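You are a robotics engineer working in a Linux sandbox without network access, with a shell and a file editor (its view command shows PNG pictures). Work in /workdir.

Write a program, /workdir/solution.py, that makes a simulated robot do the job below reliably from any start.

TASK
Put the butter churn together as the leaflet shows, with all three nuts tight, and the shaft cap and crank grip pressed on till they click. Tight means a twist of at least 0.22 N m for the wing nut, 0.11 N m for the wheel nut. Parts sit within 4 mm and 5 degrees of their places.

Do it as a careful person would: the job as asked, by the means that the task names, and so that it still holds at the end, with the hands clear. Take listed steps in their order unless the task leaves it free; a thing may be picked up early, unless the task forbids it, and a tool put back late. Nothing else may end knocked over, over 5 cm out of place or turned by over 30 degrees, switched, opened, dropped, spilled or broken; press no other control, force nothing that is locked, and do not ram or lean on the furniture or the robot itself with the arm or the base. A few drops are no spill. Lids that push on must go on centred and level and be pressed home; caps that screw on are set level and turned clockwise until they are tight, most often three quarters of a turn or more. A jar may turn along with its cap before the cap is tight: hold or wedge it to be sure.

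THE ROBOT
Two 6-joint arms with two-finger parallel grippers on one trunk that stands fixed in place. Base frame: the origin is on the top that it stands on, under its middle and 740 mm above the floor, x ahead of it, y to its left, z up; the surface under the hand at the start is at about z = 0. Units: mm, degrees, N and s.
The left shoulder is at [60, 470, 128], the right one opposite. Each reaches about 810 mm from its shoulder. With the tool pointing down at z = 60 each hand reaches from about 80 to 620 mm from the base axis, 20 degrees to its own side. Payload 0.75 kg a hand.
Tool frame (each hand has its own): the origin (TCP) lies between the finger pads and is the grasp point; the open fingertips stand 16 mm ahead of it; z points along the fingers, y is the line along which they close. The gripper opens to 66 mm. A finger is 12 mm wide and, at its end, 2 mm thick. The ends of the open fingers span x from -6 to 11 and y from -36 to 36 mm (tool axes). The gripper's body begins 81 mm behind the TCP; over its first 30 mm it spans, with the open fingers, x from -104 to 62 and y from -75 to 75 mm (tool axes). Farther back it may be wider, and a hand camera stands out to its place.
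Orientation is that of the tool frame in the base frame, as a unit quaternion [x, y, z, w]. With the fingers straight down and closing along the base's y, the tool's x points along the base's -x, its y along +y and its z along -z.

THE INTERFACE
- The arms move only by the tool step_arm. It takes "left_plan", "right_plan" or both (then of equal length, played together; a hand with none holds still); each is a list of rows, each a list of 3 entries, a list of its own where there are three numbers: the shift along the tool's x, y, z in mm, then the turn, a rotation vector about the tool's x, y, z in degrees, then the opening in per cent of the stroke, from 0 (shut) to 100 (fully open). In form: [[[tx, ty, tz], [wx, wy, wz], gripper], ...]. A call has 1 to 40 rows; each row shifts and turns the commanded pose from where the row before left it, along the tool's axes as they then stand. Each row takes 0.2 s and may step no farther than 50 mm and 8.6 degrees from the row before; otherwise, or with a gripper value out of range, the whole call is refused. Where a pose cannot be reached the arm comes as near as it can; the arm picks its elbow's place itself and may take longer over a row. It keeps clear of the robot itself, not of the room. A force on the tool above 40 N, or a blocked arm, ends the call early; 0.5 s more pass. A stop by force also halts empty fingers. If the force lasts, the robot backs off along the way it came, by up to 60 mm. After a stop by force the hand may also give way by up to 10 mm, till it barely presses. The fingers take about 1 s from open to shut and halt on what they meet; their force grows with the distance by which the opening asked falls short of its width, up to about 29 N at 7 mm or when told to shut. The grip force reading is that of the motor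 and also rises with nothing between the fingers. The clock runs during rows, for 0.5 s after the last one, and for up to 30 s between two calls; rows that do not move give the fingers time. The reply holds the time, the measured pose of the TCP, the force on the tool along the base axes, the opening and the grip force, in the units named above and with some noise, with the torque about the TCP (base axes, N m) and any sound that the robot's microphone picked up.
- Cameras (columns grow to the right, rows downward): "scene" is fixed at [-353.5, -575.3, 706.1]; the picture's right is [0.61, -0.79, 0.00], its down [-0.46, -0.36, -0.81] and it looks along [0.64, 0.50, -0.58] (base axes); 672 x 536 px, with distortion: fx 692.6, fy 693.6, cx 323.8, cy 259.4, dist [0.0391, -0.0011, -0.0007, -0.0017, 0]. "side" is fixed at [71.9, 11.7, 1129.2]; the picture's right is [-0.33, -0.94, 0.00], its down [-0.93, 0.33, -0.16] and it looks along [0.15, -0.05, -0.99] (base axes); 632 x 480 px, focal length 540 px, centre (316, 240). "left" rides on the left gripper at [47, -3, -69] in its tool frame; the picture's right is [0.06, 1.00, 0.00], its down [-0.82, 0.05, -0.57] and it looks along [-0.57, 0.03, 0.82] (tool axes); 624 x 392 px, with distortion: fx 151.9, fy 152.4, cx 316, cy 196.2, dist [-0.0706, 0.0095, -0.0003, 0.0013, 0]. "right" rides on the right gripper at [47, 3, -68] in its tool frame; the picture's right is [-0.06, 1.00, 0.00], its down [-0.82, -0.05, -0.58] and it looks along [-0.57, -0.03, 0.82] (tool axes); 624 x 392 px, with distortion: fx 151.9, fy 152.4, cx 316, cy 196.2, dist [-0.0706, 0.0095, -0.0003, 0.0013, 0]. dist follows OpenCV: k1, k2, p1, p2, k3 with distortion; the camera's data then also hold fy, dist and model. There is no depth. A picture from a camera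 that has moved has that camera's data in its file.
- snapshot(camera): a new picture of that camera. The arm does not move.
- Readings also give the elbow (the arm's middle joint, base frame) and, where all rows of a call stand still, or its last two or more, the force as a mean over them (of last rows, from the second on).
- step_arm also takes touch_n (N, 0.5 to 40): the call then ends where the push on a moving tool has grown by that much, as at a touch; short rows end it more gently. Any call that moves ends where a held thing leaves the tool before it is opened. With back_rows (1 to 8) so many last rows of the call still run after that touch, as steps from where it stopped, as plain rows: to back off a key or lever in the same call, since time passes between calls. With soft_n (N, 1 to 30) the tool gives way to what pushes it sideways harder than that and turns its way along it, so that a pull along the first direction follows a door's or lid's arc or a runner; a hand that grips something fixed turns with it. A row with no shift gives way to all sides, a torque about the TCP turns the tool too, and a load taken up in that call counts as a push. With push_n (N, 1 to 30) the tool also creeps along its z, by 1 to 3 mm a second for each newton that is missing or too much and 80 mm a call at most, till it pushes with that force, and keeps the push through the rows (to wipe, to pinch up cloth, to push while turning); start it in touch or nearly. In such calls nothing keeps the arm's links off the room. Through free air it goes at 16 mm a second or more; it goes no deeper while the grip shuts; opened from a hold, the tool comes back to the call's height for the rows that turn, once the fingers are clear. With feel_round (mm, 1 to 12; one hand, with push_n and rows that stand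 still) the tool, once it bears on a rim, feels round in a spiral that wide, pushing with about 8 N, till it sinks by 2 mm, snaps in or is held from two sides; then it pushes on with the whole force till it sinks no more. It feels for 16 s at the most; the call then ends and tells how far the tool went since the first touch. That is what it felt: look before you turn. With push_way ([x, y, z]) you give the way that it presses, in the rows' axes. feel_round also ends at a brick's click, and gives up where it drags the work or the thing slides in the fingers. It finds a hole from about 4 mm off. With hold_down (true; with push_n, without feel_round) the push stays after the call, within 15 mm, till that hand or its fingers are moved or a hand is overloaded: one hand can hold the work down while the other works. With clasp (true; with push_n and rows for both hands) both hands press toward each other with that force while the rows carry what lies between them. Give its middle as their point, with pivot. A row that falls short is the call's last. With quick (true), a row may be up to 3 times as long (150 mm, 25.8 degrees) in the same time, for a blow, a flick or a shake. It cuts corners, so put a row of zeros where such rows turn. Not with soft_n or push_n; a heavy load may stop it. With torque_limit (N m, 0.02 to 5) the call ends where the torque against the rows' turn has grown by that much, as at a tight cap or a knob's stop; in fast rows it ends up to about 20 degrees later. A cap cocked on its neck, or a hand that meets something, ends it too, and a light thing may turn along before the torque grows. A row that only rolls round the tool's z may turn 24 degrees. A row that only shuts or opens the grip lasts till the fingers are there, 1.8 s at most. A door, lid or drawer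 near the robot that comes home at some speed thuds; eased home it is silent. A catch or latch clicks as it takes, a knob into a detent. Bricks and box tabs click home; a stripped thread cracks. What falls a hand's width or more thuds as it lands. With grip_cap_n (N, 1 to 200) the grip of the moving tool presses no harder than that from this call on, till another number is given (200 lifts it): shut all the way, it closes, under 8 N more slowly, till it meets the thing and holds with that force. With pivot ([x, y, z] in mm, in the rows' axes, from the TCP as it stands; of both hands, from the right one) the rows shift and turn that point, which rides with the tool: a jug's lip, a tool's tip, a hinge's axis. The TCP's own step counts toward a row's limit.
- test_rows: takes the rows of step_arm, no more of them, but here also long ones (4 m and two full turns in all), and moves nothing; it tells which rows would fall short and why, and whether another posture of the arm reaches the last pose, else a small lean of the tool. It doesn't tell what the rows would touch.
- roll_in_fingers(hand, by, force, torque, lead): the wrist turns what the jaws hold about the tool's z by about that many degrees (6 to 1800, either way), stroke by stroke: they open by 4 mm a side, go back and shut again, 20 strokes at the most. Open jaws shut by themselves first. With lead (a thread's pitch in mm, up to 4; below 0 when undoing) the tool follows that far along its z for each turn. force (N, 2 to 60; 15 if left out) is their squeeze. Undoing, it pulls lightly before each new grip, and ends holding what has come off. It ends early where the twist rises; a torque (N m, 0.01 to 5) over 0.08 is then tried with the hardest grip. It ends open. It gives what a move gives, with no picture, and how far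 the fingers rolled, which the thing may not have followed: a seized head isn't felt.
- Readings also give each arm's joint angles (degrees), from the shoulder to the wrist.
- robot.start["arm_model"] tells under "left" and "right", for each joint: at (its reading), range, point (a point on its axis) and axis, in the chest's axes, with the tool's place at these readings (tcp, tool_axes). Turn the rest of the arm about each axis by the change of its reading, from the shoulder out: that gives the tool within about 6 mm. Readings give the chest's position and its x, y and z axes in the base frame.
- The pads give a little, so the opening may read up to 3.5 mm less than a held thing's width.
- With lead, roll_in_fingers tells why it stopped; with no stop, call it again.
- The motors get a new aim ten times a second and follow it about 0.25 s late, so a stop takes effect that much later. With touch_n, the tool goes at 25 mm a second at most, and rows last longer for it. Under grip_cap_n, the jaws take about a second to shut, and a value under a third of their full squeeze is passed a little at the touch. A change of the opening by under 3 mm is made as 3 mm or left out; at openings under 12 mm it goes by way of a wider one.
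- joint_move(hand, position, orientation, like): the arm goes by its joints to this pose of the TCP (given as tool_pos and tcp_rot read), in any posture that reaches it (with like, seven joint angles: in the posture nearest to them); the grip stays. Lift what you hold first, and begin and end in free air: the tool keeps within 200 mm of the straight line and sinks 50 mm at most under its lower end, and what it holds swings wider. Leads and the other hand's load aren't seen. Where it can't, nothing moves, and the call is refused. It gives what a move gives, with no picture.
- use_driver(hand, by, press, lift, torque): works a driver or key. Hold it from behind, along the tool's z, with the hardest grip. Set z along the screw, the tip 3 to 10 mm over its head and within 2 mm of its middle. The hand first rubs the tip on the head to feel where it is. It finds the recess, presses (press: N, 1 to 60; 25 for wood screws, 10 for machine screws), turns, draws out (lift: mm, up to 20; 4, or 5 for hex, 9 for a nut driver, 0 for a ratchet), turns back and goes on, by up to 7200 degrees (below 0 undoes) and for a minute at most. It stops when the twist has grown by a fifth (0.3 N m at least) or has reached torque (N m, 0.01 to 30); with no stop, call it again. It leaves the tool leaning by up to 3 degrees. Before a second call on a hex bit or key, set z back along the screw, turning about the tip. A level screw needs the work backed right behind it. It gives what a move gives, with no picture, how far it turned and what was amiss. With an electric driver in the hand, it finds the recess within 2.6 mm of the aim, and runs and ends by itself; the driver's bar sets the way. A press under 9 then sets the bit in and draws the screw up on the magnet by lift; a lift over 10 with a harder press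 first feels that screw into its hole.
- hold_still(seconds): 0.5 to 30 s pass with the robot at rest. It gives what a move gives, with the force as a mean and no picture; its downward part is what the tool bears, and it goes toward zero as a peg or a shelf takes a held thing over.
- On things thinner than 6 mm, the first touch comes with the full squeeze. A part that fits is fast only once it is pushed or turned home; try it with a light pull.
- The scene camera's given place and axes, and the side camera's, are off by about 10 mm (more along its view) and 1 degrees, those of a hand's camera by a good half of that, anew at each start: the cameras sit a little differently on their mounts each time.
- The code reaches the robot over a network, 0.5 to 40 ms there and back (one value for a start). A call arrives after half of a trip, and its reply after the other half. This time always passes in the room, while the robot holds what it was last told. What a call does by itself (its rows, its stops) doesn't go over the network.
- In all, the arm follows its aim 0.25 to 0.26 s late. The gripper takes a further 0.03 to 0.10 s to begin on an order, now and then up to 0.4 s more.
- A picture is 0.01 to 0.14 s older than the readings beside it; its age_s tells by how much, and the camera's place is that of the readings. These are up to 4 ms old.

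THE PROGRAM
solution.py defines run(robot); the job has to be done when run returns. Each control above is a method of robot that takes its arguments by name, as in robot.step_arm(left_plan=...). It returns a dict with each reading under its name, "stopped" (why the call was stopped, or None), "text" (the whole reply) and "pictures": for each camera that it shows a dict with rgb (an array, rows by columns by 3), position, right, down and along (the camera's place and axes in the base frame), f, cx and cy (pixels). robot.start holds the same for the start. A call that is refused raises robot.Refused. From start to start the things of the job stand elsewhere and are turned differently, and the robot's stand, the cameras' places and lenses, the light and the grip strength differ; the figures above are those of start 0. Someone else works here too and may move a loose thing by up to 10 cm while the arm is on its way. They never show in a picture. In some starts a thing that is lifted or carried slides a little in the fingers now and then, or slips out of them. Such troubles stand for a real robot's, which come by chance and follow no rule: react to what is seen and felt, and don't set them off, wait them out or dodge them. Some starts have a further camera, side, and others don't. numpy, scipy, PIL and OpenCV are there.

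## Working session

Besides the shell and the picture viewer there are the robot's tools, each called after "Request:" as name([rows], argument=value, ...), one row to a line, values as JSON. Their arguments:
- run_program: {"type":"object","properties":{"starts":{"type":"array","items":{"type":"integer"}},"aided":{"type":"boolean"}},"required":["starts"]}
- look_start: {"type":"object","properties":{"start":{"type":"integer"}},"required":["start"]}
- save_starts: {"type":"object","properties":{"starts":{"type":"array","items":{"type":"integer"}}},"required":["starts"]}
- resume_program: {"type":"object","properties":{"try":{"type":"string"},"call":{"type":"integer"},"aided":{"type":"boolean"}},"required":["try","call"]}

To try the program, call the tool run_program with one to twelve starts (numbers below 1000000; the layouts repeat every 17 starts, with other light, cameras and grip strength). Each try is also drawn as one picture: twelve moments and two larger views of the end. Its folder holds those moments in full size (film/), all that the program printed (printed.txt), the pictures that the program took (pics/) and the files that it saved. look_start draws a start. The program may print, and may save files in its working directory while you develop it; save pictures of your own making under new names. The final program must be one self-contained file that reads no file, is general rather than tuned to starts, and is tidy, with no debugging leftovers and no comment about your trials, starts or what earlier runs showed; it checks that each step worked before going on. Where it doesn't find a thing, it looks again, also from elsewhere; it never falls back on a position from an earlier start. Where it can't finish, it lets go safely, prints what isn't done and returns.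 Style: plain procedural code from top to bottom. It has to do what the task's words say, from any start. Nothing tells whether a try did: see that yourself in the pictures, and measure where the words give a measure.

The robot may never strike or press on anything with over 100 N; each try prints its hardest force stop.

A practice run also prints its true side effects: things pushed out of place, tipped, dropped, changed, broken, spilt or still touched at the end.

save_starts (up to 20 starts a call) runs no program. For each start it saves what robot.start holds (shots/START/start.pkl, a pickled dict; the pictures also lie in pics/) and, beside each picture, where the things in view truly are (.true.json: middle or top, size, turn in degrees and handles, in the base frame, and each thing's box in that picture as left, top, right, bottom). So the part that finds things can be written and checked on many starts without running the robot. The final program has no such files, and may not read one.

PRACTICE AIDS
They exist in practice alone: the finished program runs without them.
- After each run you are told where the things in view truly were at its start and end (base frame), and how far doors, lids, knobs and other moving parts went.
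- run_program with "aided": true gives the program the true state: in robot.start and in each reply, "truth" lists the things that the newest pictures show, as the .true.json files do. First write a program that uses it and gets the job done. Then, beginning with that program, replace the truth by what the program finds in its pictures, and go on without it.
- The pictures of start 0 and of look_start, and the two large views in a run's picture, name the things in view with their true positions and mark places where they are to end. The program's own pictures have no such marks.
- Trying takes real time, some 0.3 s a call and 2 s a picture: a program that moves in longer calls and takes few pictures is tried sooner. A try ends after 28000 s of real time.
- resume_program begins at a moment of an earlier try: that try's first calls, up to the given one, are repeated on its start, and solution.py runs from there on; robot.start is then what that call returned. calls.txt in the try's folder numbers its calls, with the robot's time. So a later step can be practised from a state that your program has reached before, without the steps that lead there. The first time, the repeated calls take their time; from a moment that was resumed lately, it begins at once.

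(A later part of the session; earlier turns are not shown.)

```bash
cd /workdir; cat src/d_shapes.py src/e_fit.py src/f_hands.py
```

```text
# ---------------------------------------------------------------- the parts' shapes

def circle(radius, at=(0, 0)):
    a = np.linspace(0, 2 * np.pi, 97)[:-1]
    return np.c_[np.cos(a), np.sin(a)] * radius + at


def rounded(length, width, corner=0.0):
    """Outline of a rectangle with round corners."""
    quarter = circle(corner)[:25:4] + [length / 2 - corner, width / 2 - corner]
    return np.vstack([quarter, quarter[::-1] * [-1, 1], -quarter, quarter[::-1] * [1, -1]])


def repeated(piece, count):
    """Outline made of a piece that repeats round the middle."""
    return np.vstack([np.array(piece) @ rot_z(360 * k / count)[:2, :2].T for k in range(count)])


def filled(outlines, cell):
    """A raster of the area within some outlines, with the origin in its middle."""
    half = int(max(abs(o).max() for o in outlines) / cell) + 3
    raster = np.zeros((2 * half + 1, 2 * half + 1), np.uint8)
    for outline in outlines:
        cv2.fillPoly(raster, [np.round((outline[:, ::-1] / cell + half) * 16).astype(np.int32)], 1, shift=4)
    return raster, half


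def joined(*outlines):
    raster, half = filled(outlines, 0.1)
    contour = cv2.findContours(raster, cv2.RETR_EXTERNAL, cv2.CHAIN_APPROX_NONE)[0][0]
    return (cv2.approxPolyDP(contour, 1.2, True)[:, 0, ::-1] - half) * 0.1


def slab(outline, low, high, hole=False, axes=np.eye(3), rims=(True, True)):
    """An outline drawn out between two heights."""
    raster, half = filled([outline], 0.25)
    depth = cv2.distanceTransform(raster, cv2.DIST_L2, 3) - cv2.distanceTransform(1 - raster, cv2.DIST_L2, 3)
    return Record(outline=outline, low=low, high=high, hole=hole, axes=axes, rims=rims, depth=depth * 0.25, half=half,
                  profile=None)


def turned(profile, at=(0, 0), hole=False, rims=(True, True)):
    """A round piece, from its radius at rising heights."""
    profile = np.array(profile, float)
    return Record(profile=profile, at=np.array(at, float), low=profile[0, 0], high=profile[-1, 0], hole=hole,
                  axes=np.eye(3), rims=rims)


def disc(radius, low, high, at=(0, 0), hole=False, rims=(True, True)):
    return turned([(low, radius), (high, radius)], at, hole, rims)


def depth_in(piece, points):
    """How far points lie inside a piece; negative outside."""
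    local = points @ piece.axes
    if piece.profile is None:
        index = np.clip(np.round(local[:, :2] / 0.25).astype(int) + piece.half, 0, 2 * piece.half)
        across = piece.depth[index[:, 0], index[:, 1]]
    else:
        across = np.interp(local[:, 2], *piece.profile.T) - norm(local[:, :2] - piece.at)
    return across if piece.hole else np.minimum(across, np.minimum(local[:, 2] - piece.low, piece.high - local[:, 2]))


def inside(shape, points):
    solid = np.zeros(len(points), bool)
    near = np.flatnonzero((norm(points[:, :2]) < shape.radius) & (points[:, 2] > 0) & (points[:, 2] < shape.height))
    points = points[near]
    for piece in shape.pieces:
        if piece.hole:
            solid[near] &= ~((depth_in(piece, points) > -0.4) & (points[:, 2] >= piece.low) & (points[:, 2] <= piece.high))
        else:
            solid[near] |= depth_in(piece, points) > 0.4
    return solid


def along_outline(outline, spacing):
    """Evenly spaced points of an outline, with its direction there."""
    closed = np.vstack([outline, outline[:1]])
    run = np.r_[0, np.cumsum(norm(np.diff(closed, axis=0)))]
    marks = np.arange(0.4, run[-1] - 0.3, spacing)
    ahead, behind = (np.column_stack([np.interp(marks + d, run, column) for column in closed.T]) for d in (0.3, -0.3))
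    return (ahead + behind) / 2, (ahead - behind) / norm(ahead - behind)[:, None]


def make_shape(pieces, spacing, period=0, clear=False):
    """A part's edges (point, direction), round flanks (axis point, radius, slope) and balls. period: its symmetry."""
    edges, flanks, balls = [np.zeros((0, 6))], [np.zeros((0, 5))], []
    for piece in pieces:
        round_piece = piece.profile is not None
        rims = [circle(r, piece.at) for r in piece.profile[[0, -1], 1]] if round_piece else [piece.outline] * 2
        for outline, z, shown in zip(rims, (piece.low, piece.high), piece.rims):
            xy, way = along_outline(outline, min(spacing, np.ptp(outline) / 6))
            if shown:
                edges.append(np.c_[np.c_[xy, np.full(len(xy), z)] @ piece.axes.T, np.c_[way, 0 * way[:, 0]] @ piece.axes.T])
        if piece.hole:
            continue
        levels = np.arange(piece.low + 1, piece.high - 0.9, spacing)
        if round_piece:
            radii = [np.interp(levels + d, *piece.profile.T) for d in (0, 0.5, -0.5)]
            flanks.append(np.c_[np.tile(piece.at, (len(levels), 1)), levels, radii[0], radii[1] - radii[2]])
        elif len(piece.outline) == 4:
            edges += [np.c_[np.tile(corner, (len(levels), 1)), levels, np.tile(UP, (len(levels), 1))]
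                      for corner in piece.outline]
        widest = circle(piece.profile[:, 1].max(), piece.at) if round_piece else piece.outline
        if np.ptp(widest, axis=0).max() < 16:
            balls.append(rod((*widest.mean(0), piece.low + 2), (*widest.mean(0), piece.high - 2), np.ptp(widest[:, 0]) / 2))
        else:
            xy = along_outline(widest, 7)[0]
            for z in np.arange(piece.high - 1, piece.low, -14):
                balls.append(np.c_[np.c_[xy, np.full(len(xy), z)] @ piece.axes.T, np.full(len(xy), 1.5)])
    edges, balls = np.vstack(edges), np.vstack(balls)
    top = max(piece.high for piece in pieces if piece.axes[2, 2] > 0.9)
    return Record(pieces=pieces, clear=clear, edges=edges, flanks=np.vstack(flanks), balls=balls, period=period,
                  radius=(norm(balls[:, :2]) + balls[:, 3]).max() + 2.5, height=top + 10)


def square(side):
    return repeated([(side / 2, side / 2)], 4)


def gear(teeth, root, tip, root_width, middle_width, tip_width):
    flank = np.array([(root, root_width / 2), (0.45 * root + 0.55 * tip, middle_width / 2), (tip, tip_width / 2)])
    return repeated(np.vstack([flank * [1, -1], flank[::-1]]), teeth)


STUD, AXLE, CORK_HOLE, CRANK = 72.0, 50.0, -33.0, 29.0
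TOP, BOTTOM, NEITHER = (False, True), (True, False), (False, False)


def make_shapes():
    ends = ((STUD, 0), (-STUD, 0))
    wing = np.array([(7.5, 3), (15.7, 6.2), (18, 15.5), (17.2, 18.2), (14, 19.8), (10.5, 19.4), (6.5, 11)])
    knob = [(0, 7.5), (24, 7.5), (29, 8.5), (36, 10.2), (42, 10.3), (45.5, 9.5), (47.5, 7.5), (48, 5)]
    knurl = repeated([polar(12.2, 0)[:2], polar(11, 22.5)[:2]], 8)
    pin = [disc(7, 10, 12, (CRANK, 0), rims=TOP), disc(2.8, 12, 27, (CRANK, 0), rims=TOP)]
    return {
        "base": make_shape([slab(rounded(190, 130, 14), 0, 10), disc(59, 10, 15.5, rims=TOP),
                            disc(55, 10, 15.5, hole=True, rims=TOP)]
                           + [piece for at in ends for piece in (
                               disc(7, 10, 13, at, rims=TOP), disc(3.7, 13, 148, at, rims=TOP))], 5, 180),
        "jar": make_shape([disc(52, 0, 112), disc(49, 4, 112, hole=True, rims=TOP), disc(11, 4, 31.5, rims=TOP),
                           disc(6.6, 30, 31.5, hole=True, rims=TOP)], 5, clear=True),
        "holder": make_shape([disc(22, 0, 26)], 3),
        "shaft": make_shape([disc(3.5, 0, 25, rims=BOTTOM), disc(9, 25, 29), slab(square(8), 29, 94, rims=NEITHER),
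                             disc(3.5, 96, 136, rims=NEITHER), slab(square(5), 136, 151, rims=NEITHER),
                             disc(2, 152, 158, rims=TOP)], 2, 90),
        "paddle": make_shape([slab(repeated([(10.8, -3), (40.8, -3), (40.8, 3), (10.8, 3), (10.8, 10.8)], 4), 0, 30),
                              slab(square(8.7), 0, 30, hole=True, rims=TOP)], 3, 90),
        "seal": make_shape([disc(48, 0, 11, rims=BOTTOM), disc(55, 11, 14), disc(43.4, 0, 14, hole=True)], 4),
        "lid": make_shape([slab(joined(circle(58.3), rounded(172, 30, 8), circle(15, (0, AXLE))), 0, 14), disc(12, 14, 26),
                           disc(3.7, 14, 47, (0, AXLE)), disc(2.7, 47, 55, (0, AXLE), rims=TOP),
                           disc(3.9, 0, 26, hole=True, rims=TOP), disc(9.6, 0, 14, (0, CORK_HOLE), True, TOP)]
                          + [disc(4.6, 0, 14, at, True, TOP) for at in ends], 4, 360),
        "wing nut": make_shape([disc(7.8, 0, 11.3), slab(wing, -2, 2, axes=rot_x(90)),
                                slab(wing * [-1, 1], -2, 2, axes=rot_x(90)), disc(4.4, 0, 11.3, hole=True)], 1.2, 180),
        "cork": make_shape([turned([(0, 8.2), (2, 9.2), (11, 9.2)], rims=BOTTOM), disc(12.9, 11, 25.3)], 1.5),
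        "pinion": make_shape([slab(gear(10, 9, 13.8, 3.8, 3, 1.5) @ rot_z(18)[:2, :2].T, 0, 9.7), disc(8, 9.7, 16, rims=TOP),
                              slab(square(5.9), 0, 16, hole=True, rims=TOP)], 1.2, 180),
        "cap": make_shape([turned([(0, 8), (12.5, 8), (14.2, 7.2)]), disc(2.4, 0, 7, hole=True, rims=BOTTOM)], 1.2),
        "spacer": make_shape([disc(9.4, 0, 12), disc(4.4, 0, 12, hole=True)], 1.2),
        "wheel": make_shape([slab(gear(32, 35.5, 40.3, 5, 3.4, 1.4) @ rot_z(5.625)[:2, :2].T, 0, 10, rims=TOP),
                             disc(11, 10, 19), *pin, disc(3.9, 0, 19, hole=True, rims=TOP)], 2, 360),
        "wheel nut": make_shape([disc(7.8, 0, 11, rims=BOTTOM), slab(knurl, 11, 21.5)], 1.2, 45),
        "grip": make_shape([turned(knob, rims=BOTTOM), disc(3.5, 0, 15, hole=True, rims=BOTTOM)], 1.5),
        "wheel from afar": make_shape([disc(38.5, 0, 10, rims=TOP), disc(11, 10, 19), *pin], 3, 360),
        "pinion from afar": make_shape([disc(12.3, 0, 9.7), disc(8, 9.7, 16, rims=TOP)], 2),
        "wheel nut from afar": make_shape([disc(7.8, 0, 11, rims=BOTTOM), disc(11.7, 11, 21.5)], 2),
        "crank pin": make_shape(pin, 1, 360),
        "shaft's top": make_shape([slab(square(5), 136, 151, rims=NEITHER), disc(2, 152, 158, rims=TOP)], 1, 90),
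        "pinion's hole": make_shape([disc(8, 9.7, 16, rims=NEITHER), slab(square(5.9), 0, 16, hole=True, rims=TOP)], 0.5, 90),
    }


# ---------------------------------------------------------------- fitting shapes to the edges in pictures

RAY_STEPS = np.r_[0.8, 1.6, 2.5, 4:30:2, 30:130:5]


def edge_maps(view):
    """The products of the picture's colour slopes, in units of its noise."""
    if not hasattr(view, "slopes"):
        image = blur(np.sqrt(view.rgb.astype(np.float32) + 3), 0.8)
        grey = image.mean(2, keepdims=True)
        image = grey + 1.6 * (image - grey)
        du, dv = cv2.Scharr(image, cv2.CV_32F, 1, 0), cv2.Scharr(image, cv2.CV_32F, 0, 1)
        slopes = np.dstack([(du * du).sum(2), (du * dv).sum(2), (dv * dv).sum(2)])
        noise = np.percentile(slopes[..., 0] + slopes[..., 2], 35)
        view.slopes = slopes / np.float32(max(noise, 3.0))
    return view.slopes


def unseen(view, points, solids):
    """Which points are off the picture, or behind the fingers or some solids (shape, place, axes)."""
    pixels = project(view, points)
    hidden = (pixels < 3).any(1) | (pixels > np.array(view.rgb.shape[1::-1]) - 4).any(1)
    way = view.eye - points
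    length = norm(way)[:, None]
    marks = (points[:, None] + (way / length)[:, None] * np.minimum(RAY_STEPS, length)[..., None]).reshape(-1, 3)
    for shape, p, axes in solids:
        if not shape.clear:
            hidden |= inside(shape, (marks - p) @ axes).reshape(len(points), -1).any(1)
    by_the_hand = view.eye - (way / length)[:, None] * np.minimum(np.arange(16, 110, 3), length)[..., None]
    x, y, z = np.moveaxis((by_the_hand - view.p) @ view.axes, 2, 0)
    back, out = 16 - z, abs(y) - view.opening / 2
    return hidden | ((back > -1.5) & (abs(x - PAD) < 6.5 + 0.25 * back) & (out > -0.7) & (out < 4.5 + 0.27 * back)).any(1)


def seen_edges(view, shape, p, axes, others=()):
    """Points and directions, in the part's axes, of the edges that this view should show."""
    eye = (view.eye - p) @ axes
    points, ways = [shape.edges[:, :3]], [shape.edges[:, 3:]]
    middle, radius, slope = shape.flanks[:, :3], shape.flanks[:, 3], shape.flanks[:, 4]
    to_eye = eye - middle
    cosine = (radius + slope * to_eye[:, 2]) / np.maximum(norm(to_eye[:, :2]), 1e-6)
    shows = abs(cosine) < 0.9
    for side in (1, -1):
        a = np.arctan2(to_eye[shows, 1], to_eye[shows, 0]) + side * np.arccos(cosine[shows])
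        out = np.c_[np.cos(a), np.sin(a), 0 * a]
        points.append(middle[shows] + out * radius[shows, None])
        ways.append(UP + out * slope[shows, None])
    points, ways = np.vstack(points), np.vstack(ways)
    solids = [(shape, p, axes)] + [(part.shape, part.p, part.axes) for part in others]
    shown = ~unseen(view, points @ axes.T + p, solids)
    return points[shown], ways[shown]


def edge_tracks(views, shape, p, axes, others, pivot, basis):
    """For each view: pixels and normals of the edges, and how the pixels move with the part's six freedoms."""
    tracks = []
    for view in views:
        points, ways = seen_edges(view, shape, p, axes, others)
        points, ways = points @ axes.T + p, ways @ axes.T
        pixels = project(view, points)
        tangent = project(view, points + 0.1 * ways) - pixels
        scale = 0.1 * view.matrix[0, 0] / norm(points - view.eye)
        long = norm(tangent) > 0.3 * scale
        points, pixels, tangent = points[long], pixels[long], tangent[long] / norm(tangent[long])[:, None]
        shifts = [0.1 * b for b in basis.T] + [np.cross(0.1 * DEG * b, points - pivot) for b in basis.T]
        motion = np.stack([project(view, points + s) - pixels for s in shifts], 2) / 0.1
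        if len(points):
            tracks.append((edge_maps(view), pixels, tangent[:, ::-1] * [1, -1], motion))
    return tracks


def across_edges(slopes, pixels, normals):
    """Squared slope across and along the edges, at pixels (..., edge, 2)."""
    s = sample(slopes, pixels)
    u, v = normals.T
    across = s[..., 0] * u * u + 2 * s[..., 1] * u * v + s[..., 2] * v * v
    return np.maximum(across, 0), np.maximum(s[..., 0] + s[..., 2] - across, 0)


def edge_support(tracks, steps):
    """How well the pictures bear out the edges, from 0 to about 1, after each of these steps."""
    total, count = 0, 0
    for slopes, pixels, normals, motion in tracks:
        some = np.s_[::max(len(pixels) * len(steps) // 400000, 1)]
        shifted = pixels[some] + np.einsum("nuk,hk->hnu", motion[some], steps)
        across, along = across_edges(slopes, shifted, normals[some])
        support = (across - along) / (across + along + 6) * (0.6 + 0.4 * across / (across + 150))
        total, count = total + support.mean(1) * len(pixels), count + len(pixels)
    return total / max(count, 1) + np.zeros(len(steps))


def edge_misfits(tracks, reach):
    """Distance to the picture's edge along each normal, its weight, and how it changes with the six freedoms."""
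    offsets = np.arange(-reach - 1, reach + 1.1, 0.5)
    misfits, weights, changes = [], [], []
    for slopes, pixels, normals, motion in tracks:
        across, along = across_edges(slopes, pixels + offsets[:, None, None] * normals, normals)
        strength = np.sqrt(across)
        peaks = (strength[2:-2] >= strength[1:-3]) & (strength[2:-2] > strength[3:-1]) & (across[2:-2] > along[2:-2])
        merit = peaks * np.sqrt(strength[2:-2]) * np.exp(-0.5 * (offsets[2:-2, None] / (0.6 * reach)) ** 2)
        best, each = merit.argmax(0) + 2, np.arange(len(pixels))
        three = [strength[best + d, each] for d in (-2, 0, 2)]
        misfits.append(offsets[best] + np.clip(peak_offset(three), -0.5, 0.5))
        weights.append((merit.max(0) > 0) * three[1] ** 2 / (three[1] ** 2 + 12))
        changes.append(np.einsum("nu,nuk->nk", normals, motion))
    return np.concatenate(misfits), np.concatenate(weights), np.vstack(changes)


def fit(views, shape, p, axes, spread, others=(), pivot=None, basis=np.eye(3), search=True):
    """Fits a shape to the views, starting from a pose that is known to within spread (3 mm, 3 degrees along basis).

    Gives place, axes and the edges' support."""
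    spread, total = np.array(spread, float), np.zeros(6)
    pivot = p if pivot is None else pivot
    widest = 3 + spread[3:].argmax()
    if spread[widest] > 10:
        angles = np.linspace(-1, 1, 2 * int(spread[widest] / 14 + 0.5) + 1)
        turns = [rot(a * spread[widest] * basis[:, widest - 3]) for a in angles]
        spread[widest] = 6
        fits = [fit(views, shape, pivot + turn @ (p - pivot), turn @ axes, spread, others, pivot, basis) for turn in turns]
        shown = np.array([sum(len(seen_edges(view, shape, *fitted[:2], others)[0]) for view in views) for fitted in fits])
        trust = np.minimum(shown / (0.7 * shown.max() + 1), 1)  # a pose that hides most edges is easily borne out
        return fits[int(np.argmax(trust * [support for _, _, support in fits] - 0.02 * angles ** 2))]
    free = spread > 0
    dice = np.random.default_rng(0)
    for stage in ((1.0, 0.25) if search else ()) + (None,) * 5:
        tracks = edge_tracks(views, shape, p, axes, others, pivot, basis)
        if sum(len(track[1]) for track in tracks) < 12:
            return p, axes, 0.0
        if stage:
            steps = dice.uniform(-1.5, 1.5, (1500, 6)) * spread * stage
            for shrink in (0.25, 0.1, 0):
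                merit = edge_support(tracks, steps) - 0.01 * (((total + steps)[:, free] / spread[free]) ** 2).sum(1)
                best = steps[np.argsort(-merit)[:10]]
                steps = np.vstack([best, np.repeat(best, 30, 0) + dice.normal(0, shrink * stage, (300, 6)) * spread])
            step = best[0]
        else:
            misfit, weight, change = edge_misfits(tracks, 2)
            step = np.zeros(6)
            for _ in range(3):
                w = weight / (1 + ((misfit - change @ step) / 0.5) ** 2) / 1.5 ** 2
                a = change[:, free]
                step[free] = np.linalg.solve(a.T @ (a * w[:, None]) + np.diag(spread[free] ** -2),
                                             a.T @ (w * misfit) - total[free] / spread[free] ** 2)
        total += step
        turn = rot(basis @ step[3:])
        p, axes, pivot = pivot + turn @ (p - pivot) + basis @ step[:3], turn @ axes, pivot + basis @ step[:3]
    return p, axes, float(edge_support(tracks, step[None])[0])


def crispness(views, part):
    """The mean strength of the pictures' edges along those of a fitted part."""
    tracks = edge_tracks(views, part.shape, part.p, part.axes, (), part.p, np.eye(3))
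    return np.sqrt(np.concatenate([across_edges(*track[:3])[0] for track in tracks] + [[0]])).mean()


def evidence(view, shape, p, axes, support):
    """How many edge points of a fitted shape a view bears out."""
    return support * len(seen_edges(view, shape, p, axes)[0])


def edges_near(view, pixels, normals):
    return edge_misfits([(edge_maps(view), pixels, normals, np.zeros((len(pixels), 2, 6)))], 2)[:2]


def clear_edges(view, part):
    """Pixels and normals of those of a part's edges that a view shows clearly."""
    for _, pixels, normals, _ in edge_tracks([view], part.shape, part.p, part.axes, (), part.p, np.eye(3)):
        misfit, weight = edges_near(view, pixels, normals)
        clear = (weight > 0.7) & (abs(misfit) < 1)
        return (pixels + misfit[:, None] * normals)[clear], normals[clear]
    return np.zeros((0, 2)), np.zeros((0, 2))


def share_in_place(view, pixels, normals):
    """The share of some edges that a view still shows where they were, in the direction in which it is least."""
    if len(pixels) < 12:
        return 0.0
    misfit, weight = edges_near(view, pixels, normals)
    pull = (normals @ circle(1)[:48:4].T) ** 4
    return ((((weight > 0.4) & (abs(misfit) < 0.7)) @ pull + 0.5) / (pull.sum(0) + 1)).min()
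# ---------------------------------------------------------------- fine moves

SWINGING = np.array([1, 0, 0, 1, 0, 1], bool)


def jacobian(q):
    """Shift (mm) and turn (degrees) of the tool for each degree of each joint."""
    p, axes, _ = forward(q)
    moves = [forward(q + 0.01 * unit) for unit in np.eye(6)]
    return np.array([np.r_[p1 - p, rot_vector(axes1 @ axes.T)] for p1, axes1, _ in moves]).T / 0.01


def settle(arm, p, axes, tolerance=0.5, points=np.zeros((1, 3)), back=16, tries=6):
    """Comes down to a pose again and again along the same way, till some points of the tool are in place within tolerance.

    Each joint then rests on the same side of its friction, and stays there when the tool goes on downward."""
    if not within_reach(arm, p, axes, 604, 3):
        raise Trouble("the %s arm does not reach there" % arm.name)
    goal = joints_for(arm, p, axes)
    above = np.where(SWINGING, 0, joints_for(arm, p + back * UP, axes) - goal)
    retreat = np.where(SWINGING, 1.0, np.copysign(np.maximum(abs(above), 2 * SLACK + 0.5), above))
    bias = arm.settled[1] * (norm(goal - arm.settled[0]) < 25)
    for gain in (0.9, 0.6, 0.5, 0.4, 0.4, 0.4)[:tries]:
        aim = goal - sag(goal) - SLACK * np.sign(retreat) + bias
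        drive(arm, [aim + retreat, aim + retreat, aim + (above + retreat * ~SWINGING) / 2, aim + above / 2, aim], 6)
        bias = np.clip(bias + gain * (goal - arm.q), -5, 5)
        miss = arm.p - p + points @ (arm.axes - axes).T
        note('    settle', miss[0], arm.q - goal)
        if norm(miss[:, :2]).max() < tolerance and abs(miss[0, 2]) < 1 + 2 * tolerance:
            break
        if norm(miss[0]) > 20:
            arm.rows = np.inf
            reset_aim(arm)
            raise Trouble("the %s arm does not get to where it is sent" % arm.name)
    arm.settled, arm.level = (goal, bias), arm.p[2]


def shift(arm, by, turn=(0, 0, 0), about=None, step=4.0, still=0, **options):
    """Moves the aim by so much, leaving its lead on the arm as it is; the turn is in base axes, about a point."""
    about = arm.p if about is None else about
    count = int(max(norm(by) / 12, norm(turn) / 7)) + 1
    aims = []
    for t in np.linspace(0, 1, count + 1)[1:]:
        swung = rot(t * np.array(turn, float))
        aims.append(arm.aim - arm.q + joints_for(arm, about + t * np.array(by) + swung @ (arm.p - about), swung @ arm.axes))
    return drive(arm, aims, step, still, **options)


def sink(arm, z, stride=5.0):
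    """Lowers the settled tool to height z in strides, never leaning hard on what it meets; tells whether it got there."""
    while arm.p[2] > z + 0.7:
        before = arm.p[2]
        lag = before - arm.level
        if lag > 7.5 or lag > 2.5 and arm.force[2] > 15:
            return False
        by = min(stride, before - z, stride + 4 - lag)
        arm.level -= by
        if shift(arm, -by * UP, step=3):
            return False
        note('    sink', by, arm.p[2] - arm.level, arm.p, arm.force)
        if before - arm.p[2] > 0.4 * stride:
            arm.level = max(arm.level, arm.p[2] - 4)
    return True


def ease_off(arm, lead):
    """After sinking onto something, takes the aim back up till it leads by so much at most."""
    if arm.p[2] - arm.level > lead + 0.5:
        by = arm.p[2] - arm.level - lead
        shift(arm, by * UP)
        arm.level += by


def edge_up(arm, p, axes):
    """Takes up what is left of the way to a pose in a few small shifts."""
    for share in (1, 0.7, 0.7, 0.5):
        turn = rot_vector(axes @ arm.axes.T)
        if norm(p - arm.p) < 1.7 and norm(turn) < 4:
            break
        shift(arm, share * (p - arm.p), turn, still=1)


def move_to(arm, p, axes=None, step=20.0):
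    """Goes along a straight line."""
    return follow(arm, line_of(arm, arm.p, arm.axes, p, arm.axes if axes is None else axes), step)


def strain(arm, force, at):
    """How far the joints' aims must lead for the tool to push with a force at a point."""
    return jacobian(arm.q).T @ np.r_[force * 1e-3, np.cross(at - arm.p, force) * 1e-3 * DEG] / DEG / STIFFNESS


def bear_down(arm, at, force):
    """Pushes down at a point, harder and harder up to a force, and then rocks the push, till something clicks or gives way."""
    clicks, z, out = world.clicks, arm.p[2], polar(2.5, bearing(at - arm.shoulder))
    for rock in [0] * (force // 3) + [1, 1, 1, -1, -1, -1, -1, -1, -1, 1, 1, 1] * (force > 25):
        more = strain(arm, rock * out - np.clip(0.7 * (force - arm.force[2]), -3, 4) * UP, at)
        if world.clicks > clicks or arm.p[2] < z - 11 or drive(arm, [arm.aim + more], still=2):
            break
        note('press', rock, arm.p - at, arm.force, world.clicks)


# ---------------------------------------------------------------- looking closely

def view_poses(arm, target, toward, distance):
    """Tool poses from which the camera sees the target from that direction, the handiest first."""
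    eye, poses = target + distance * toward, []
    out = bearing(target - arm.shoulder)
    for yaw in range(-150, 151, 30):
        for pitch in (0, 20, 40, 60):
            axes = facing(out + yaw, 0)
            axes = rot_z(out) @ rot_y(-pitch) @ rot_z(-out) @ axes
            _, y, z = -toward @ axes @ arm.mount_axes
            _, top_y, top_z = (0.35 * UP - toward) @ axes @ arm.mount_axes
            p = eye - axes @ (arm.mount + arm.errors[14:17])
            if z > 0.6 and -0.8 < y / z < -0.1 and -1.2 < top_y / top_z < -0.1 and p[2] > 40 and within_reach(arm, p, axes, 590):
                q = joints_for(arm, p, axes)
                poses.append((abs(q - arm.q) @ [1, 1, 1, 0.5, 0.5, 0.3] + 150 * (1 - z) + 0.3 * abs(q[3]), p, axes))
    return [pose[1:] for pose in sorted(poses, key=lambda pose: pose[0])]


def look_from(arm, target, azimuths, elevations, distances):
    """A picture of the target from the first of these places that the arm can get to, or None."""
    balls, load = obstacles(arm), load_balls(arm)
    for distance in distances:
        for azimuth in azimuths:
            for elevation in elevations:
                toward = polar(np.cos(elevation * DEG), azimuth, np.sin(elevation * DEG))
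                for p, axes in view_poses(arm, target, toward, distance)[:5]:
                    q = joints_for(arm, p, axes)
                    path = clearance(arm, q, balls, load=load) > 16 and route(arm, arm.q, q)
                    if path:
                        go(arm, path)
                        return look(arm)
    return None


def look_round(arm, target, distance, elevations, sides):
    """Pictures of the target from these sides, counted from the side of the arm's shoulder."""
    home, arm.grip = bearing(arm.shoulder - target) + world.dice.uniform(-15, 15) * (world.setbacks > 0), 66.0
    if not route(arm, arm.q, joints_for(arm, *parking(arm))):
        park(arm)
    distances = distance * np.array([1, 1.3, 1.8])
    views = [look_from(arm, target, home + side + np.array([0, 20, -20]), elevations, distances[:2])
             or look_from(arm, target, home + side * np.array([0.5, 1, 0]), (*elevations, 80), distances)
             for side in sides]
    return [view for view in views if view]


def nearest_arm(p):
    return min(world.arms, key=lambda arm: norm(arm.shoulder - p))


def parking(arm):
    return at_height(arm.shoulder + polar(250, 0), 260), facing(0)


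def park(arm):
    travel(arm, *parking(arm))


def make_way(arm):
    """Parks the other arm."""
    for other in world.arms:
        if other is not arm and norm(other.p - parking(other)[0]) > 40:
            park(other)
```

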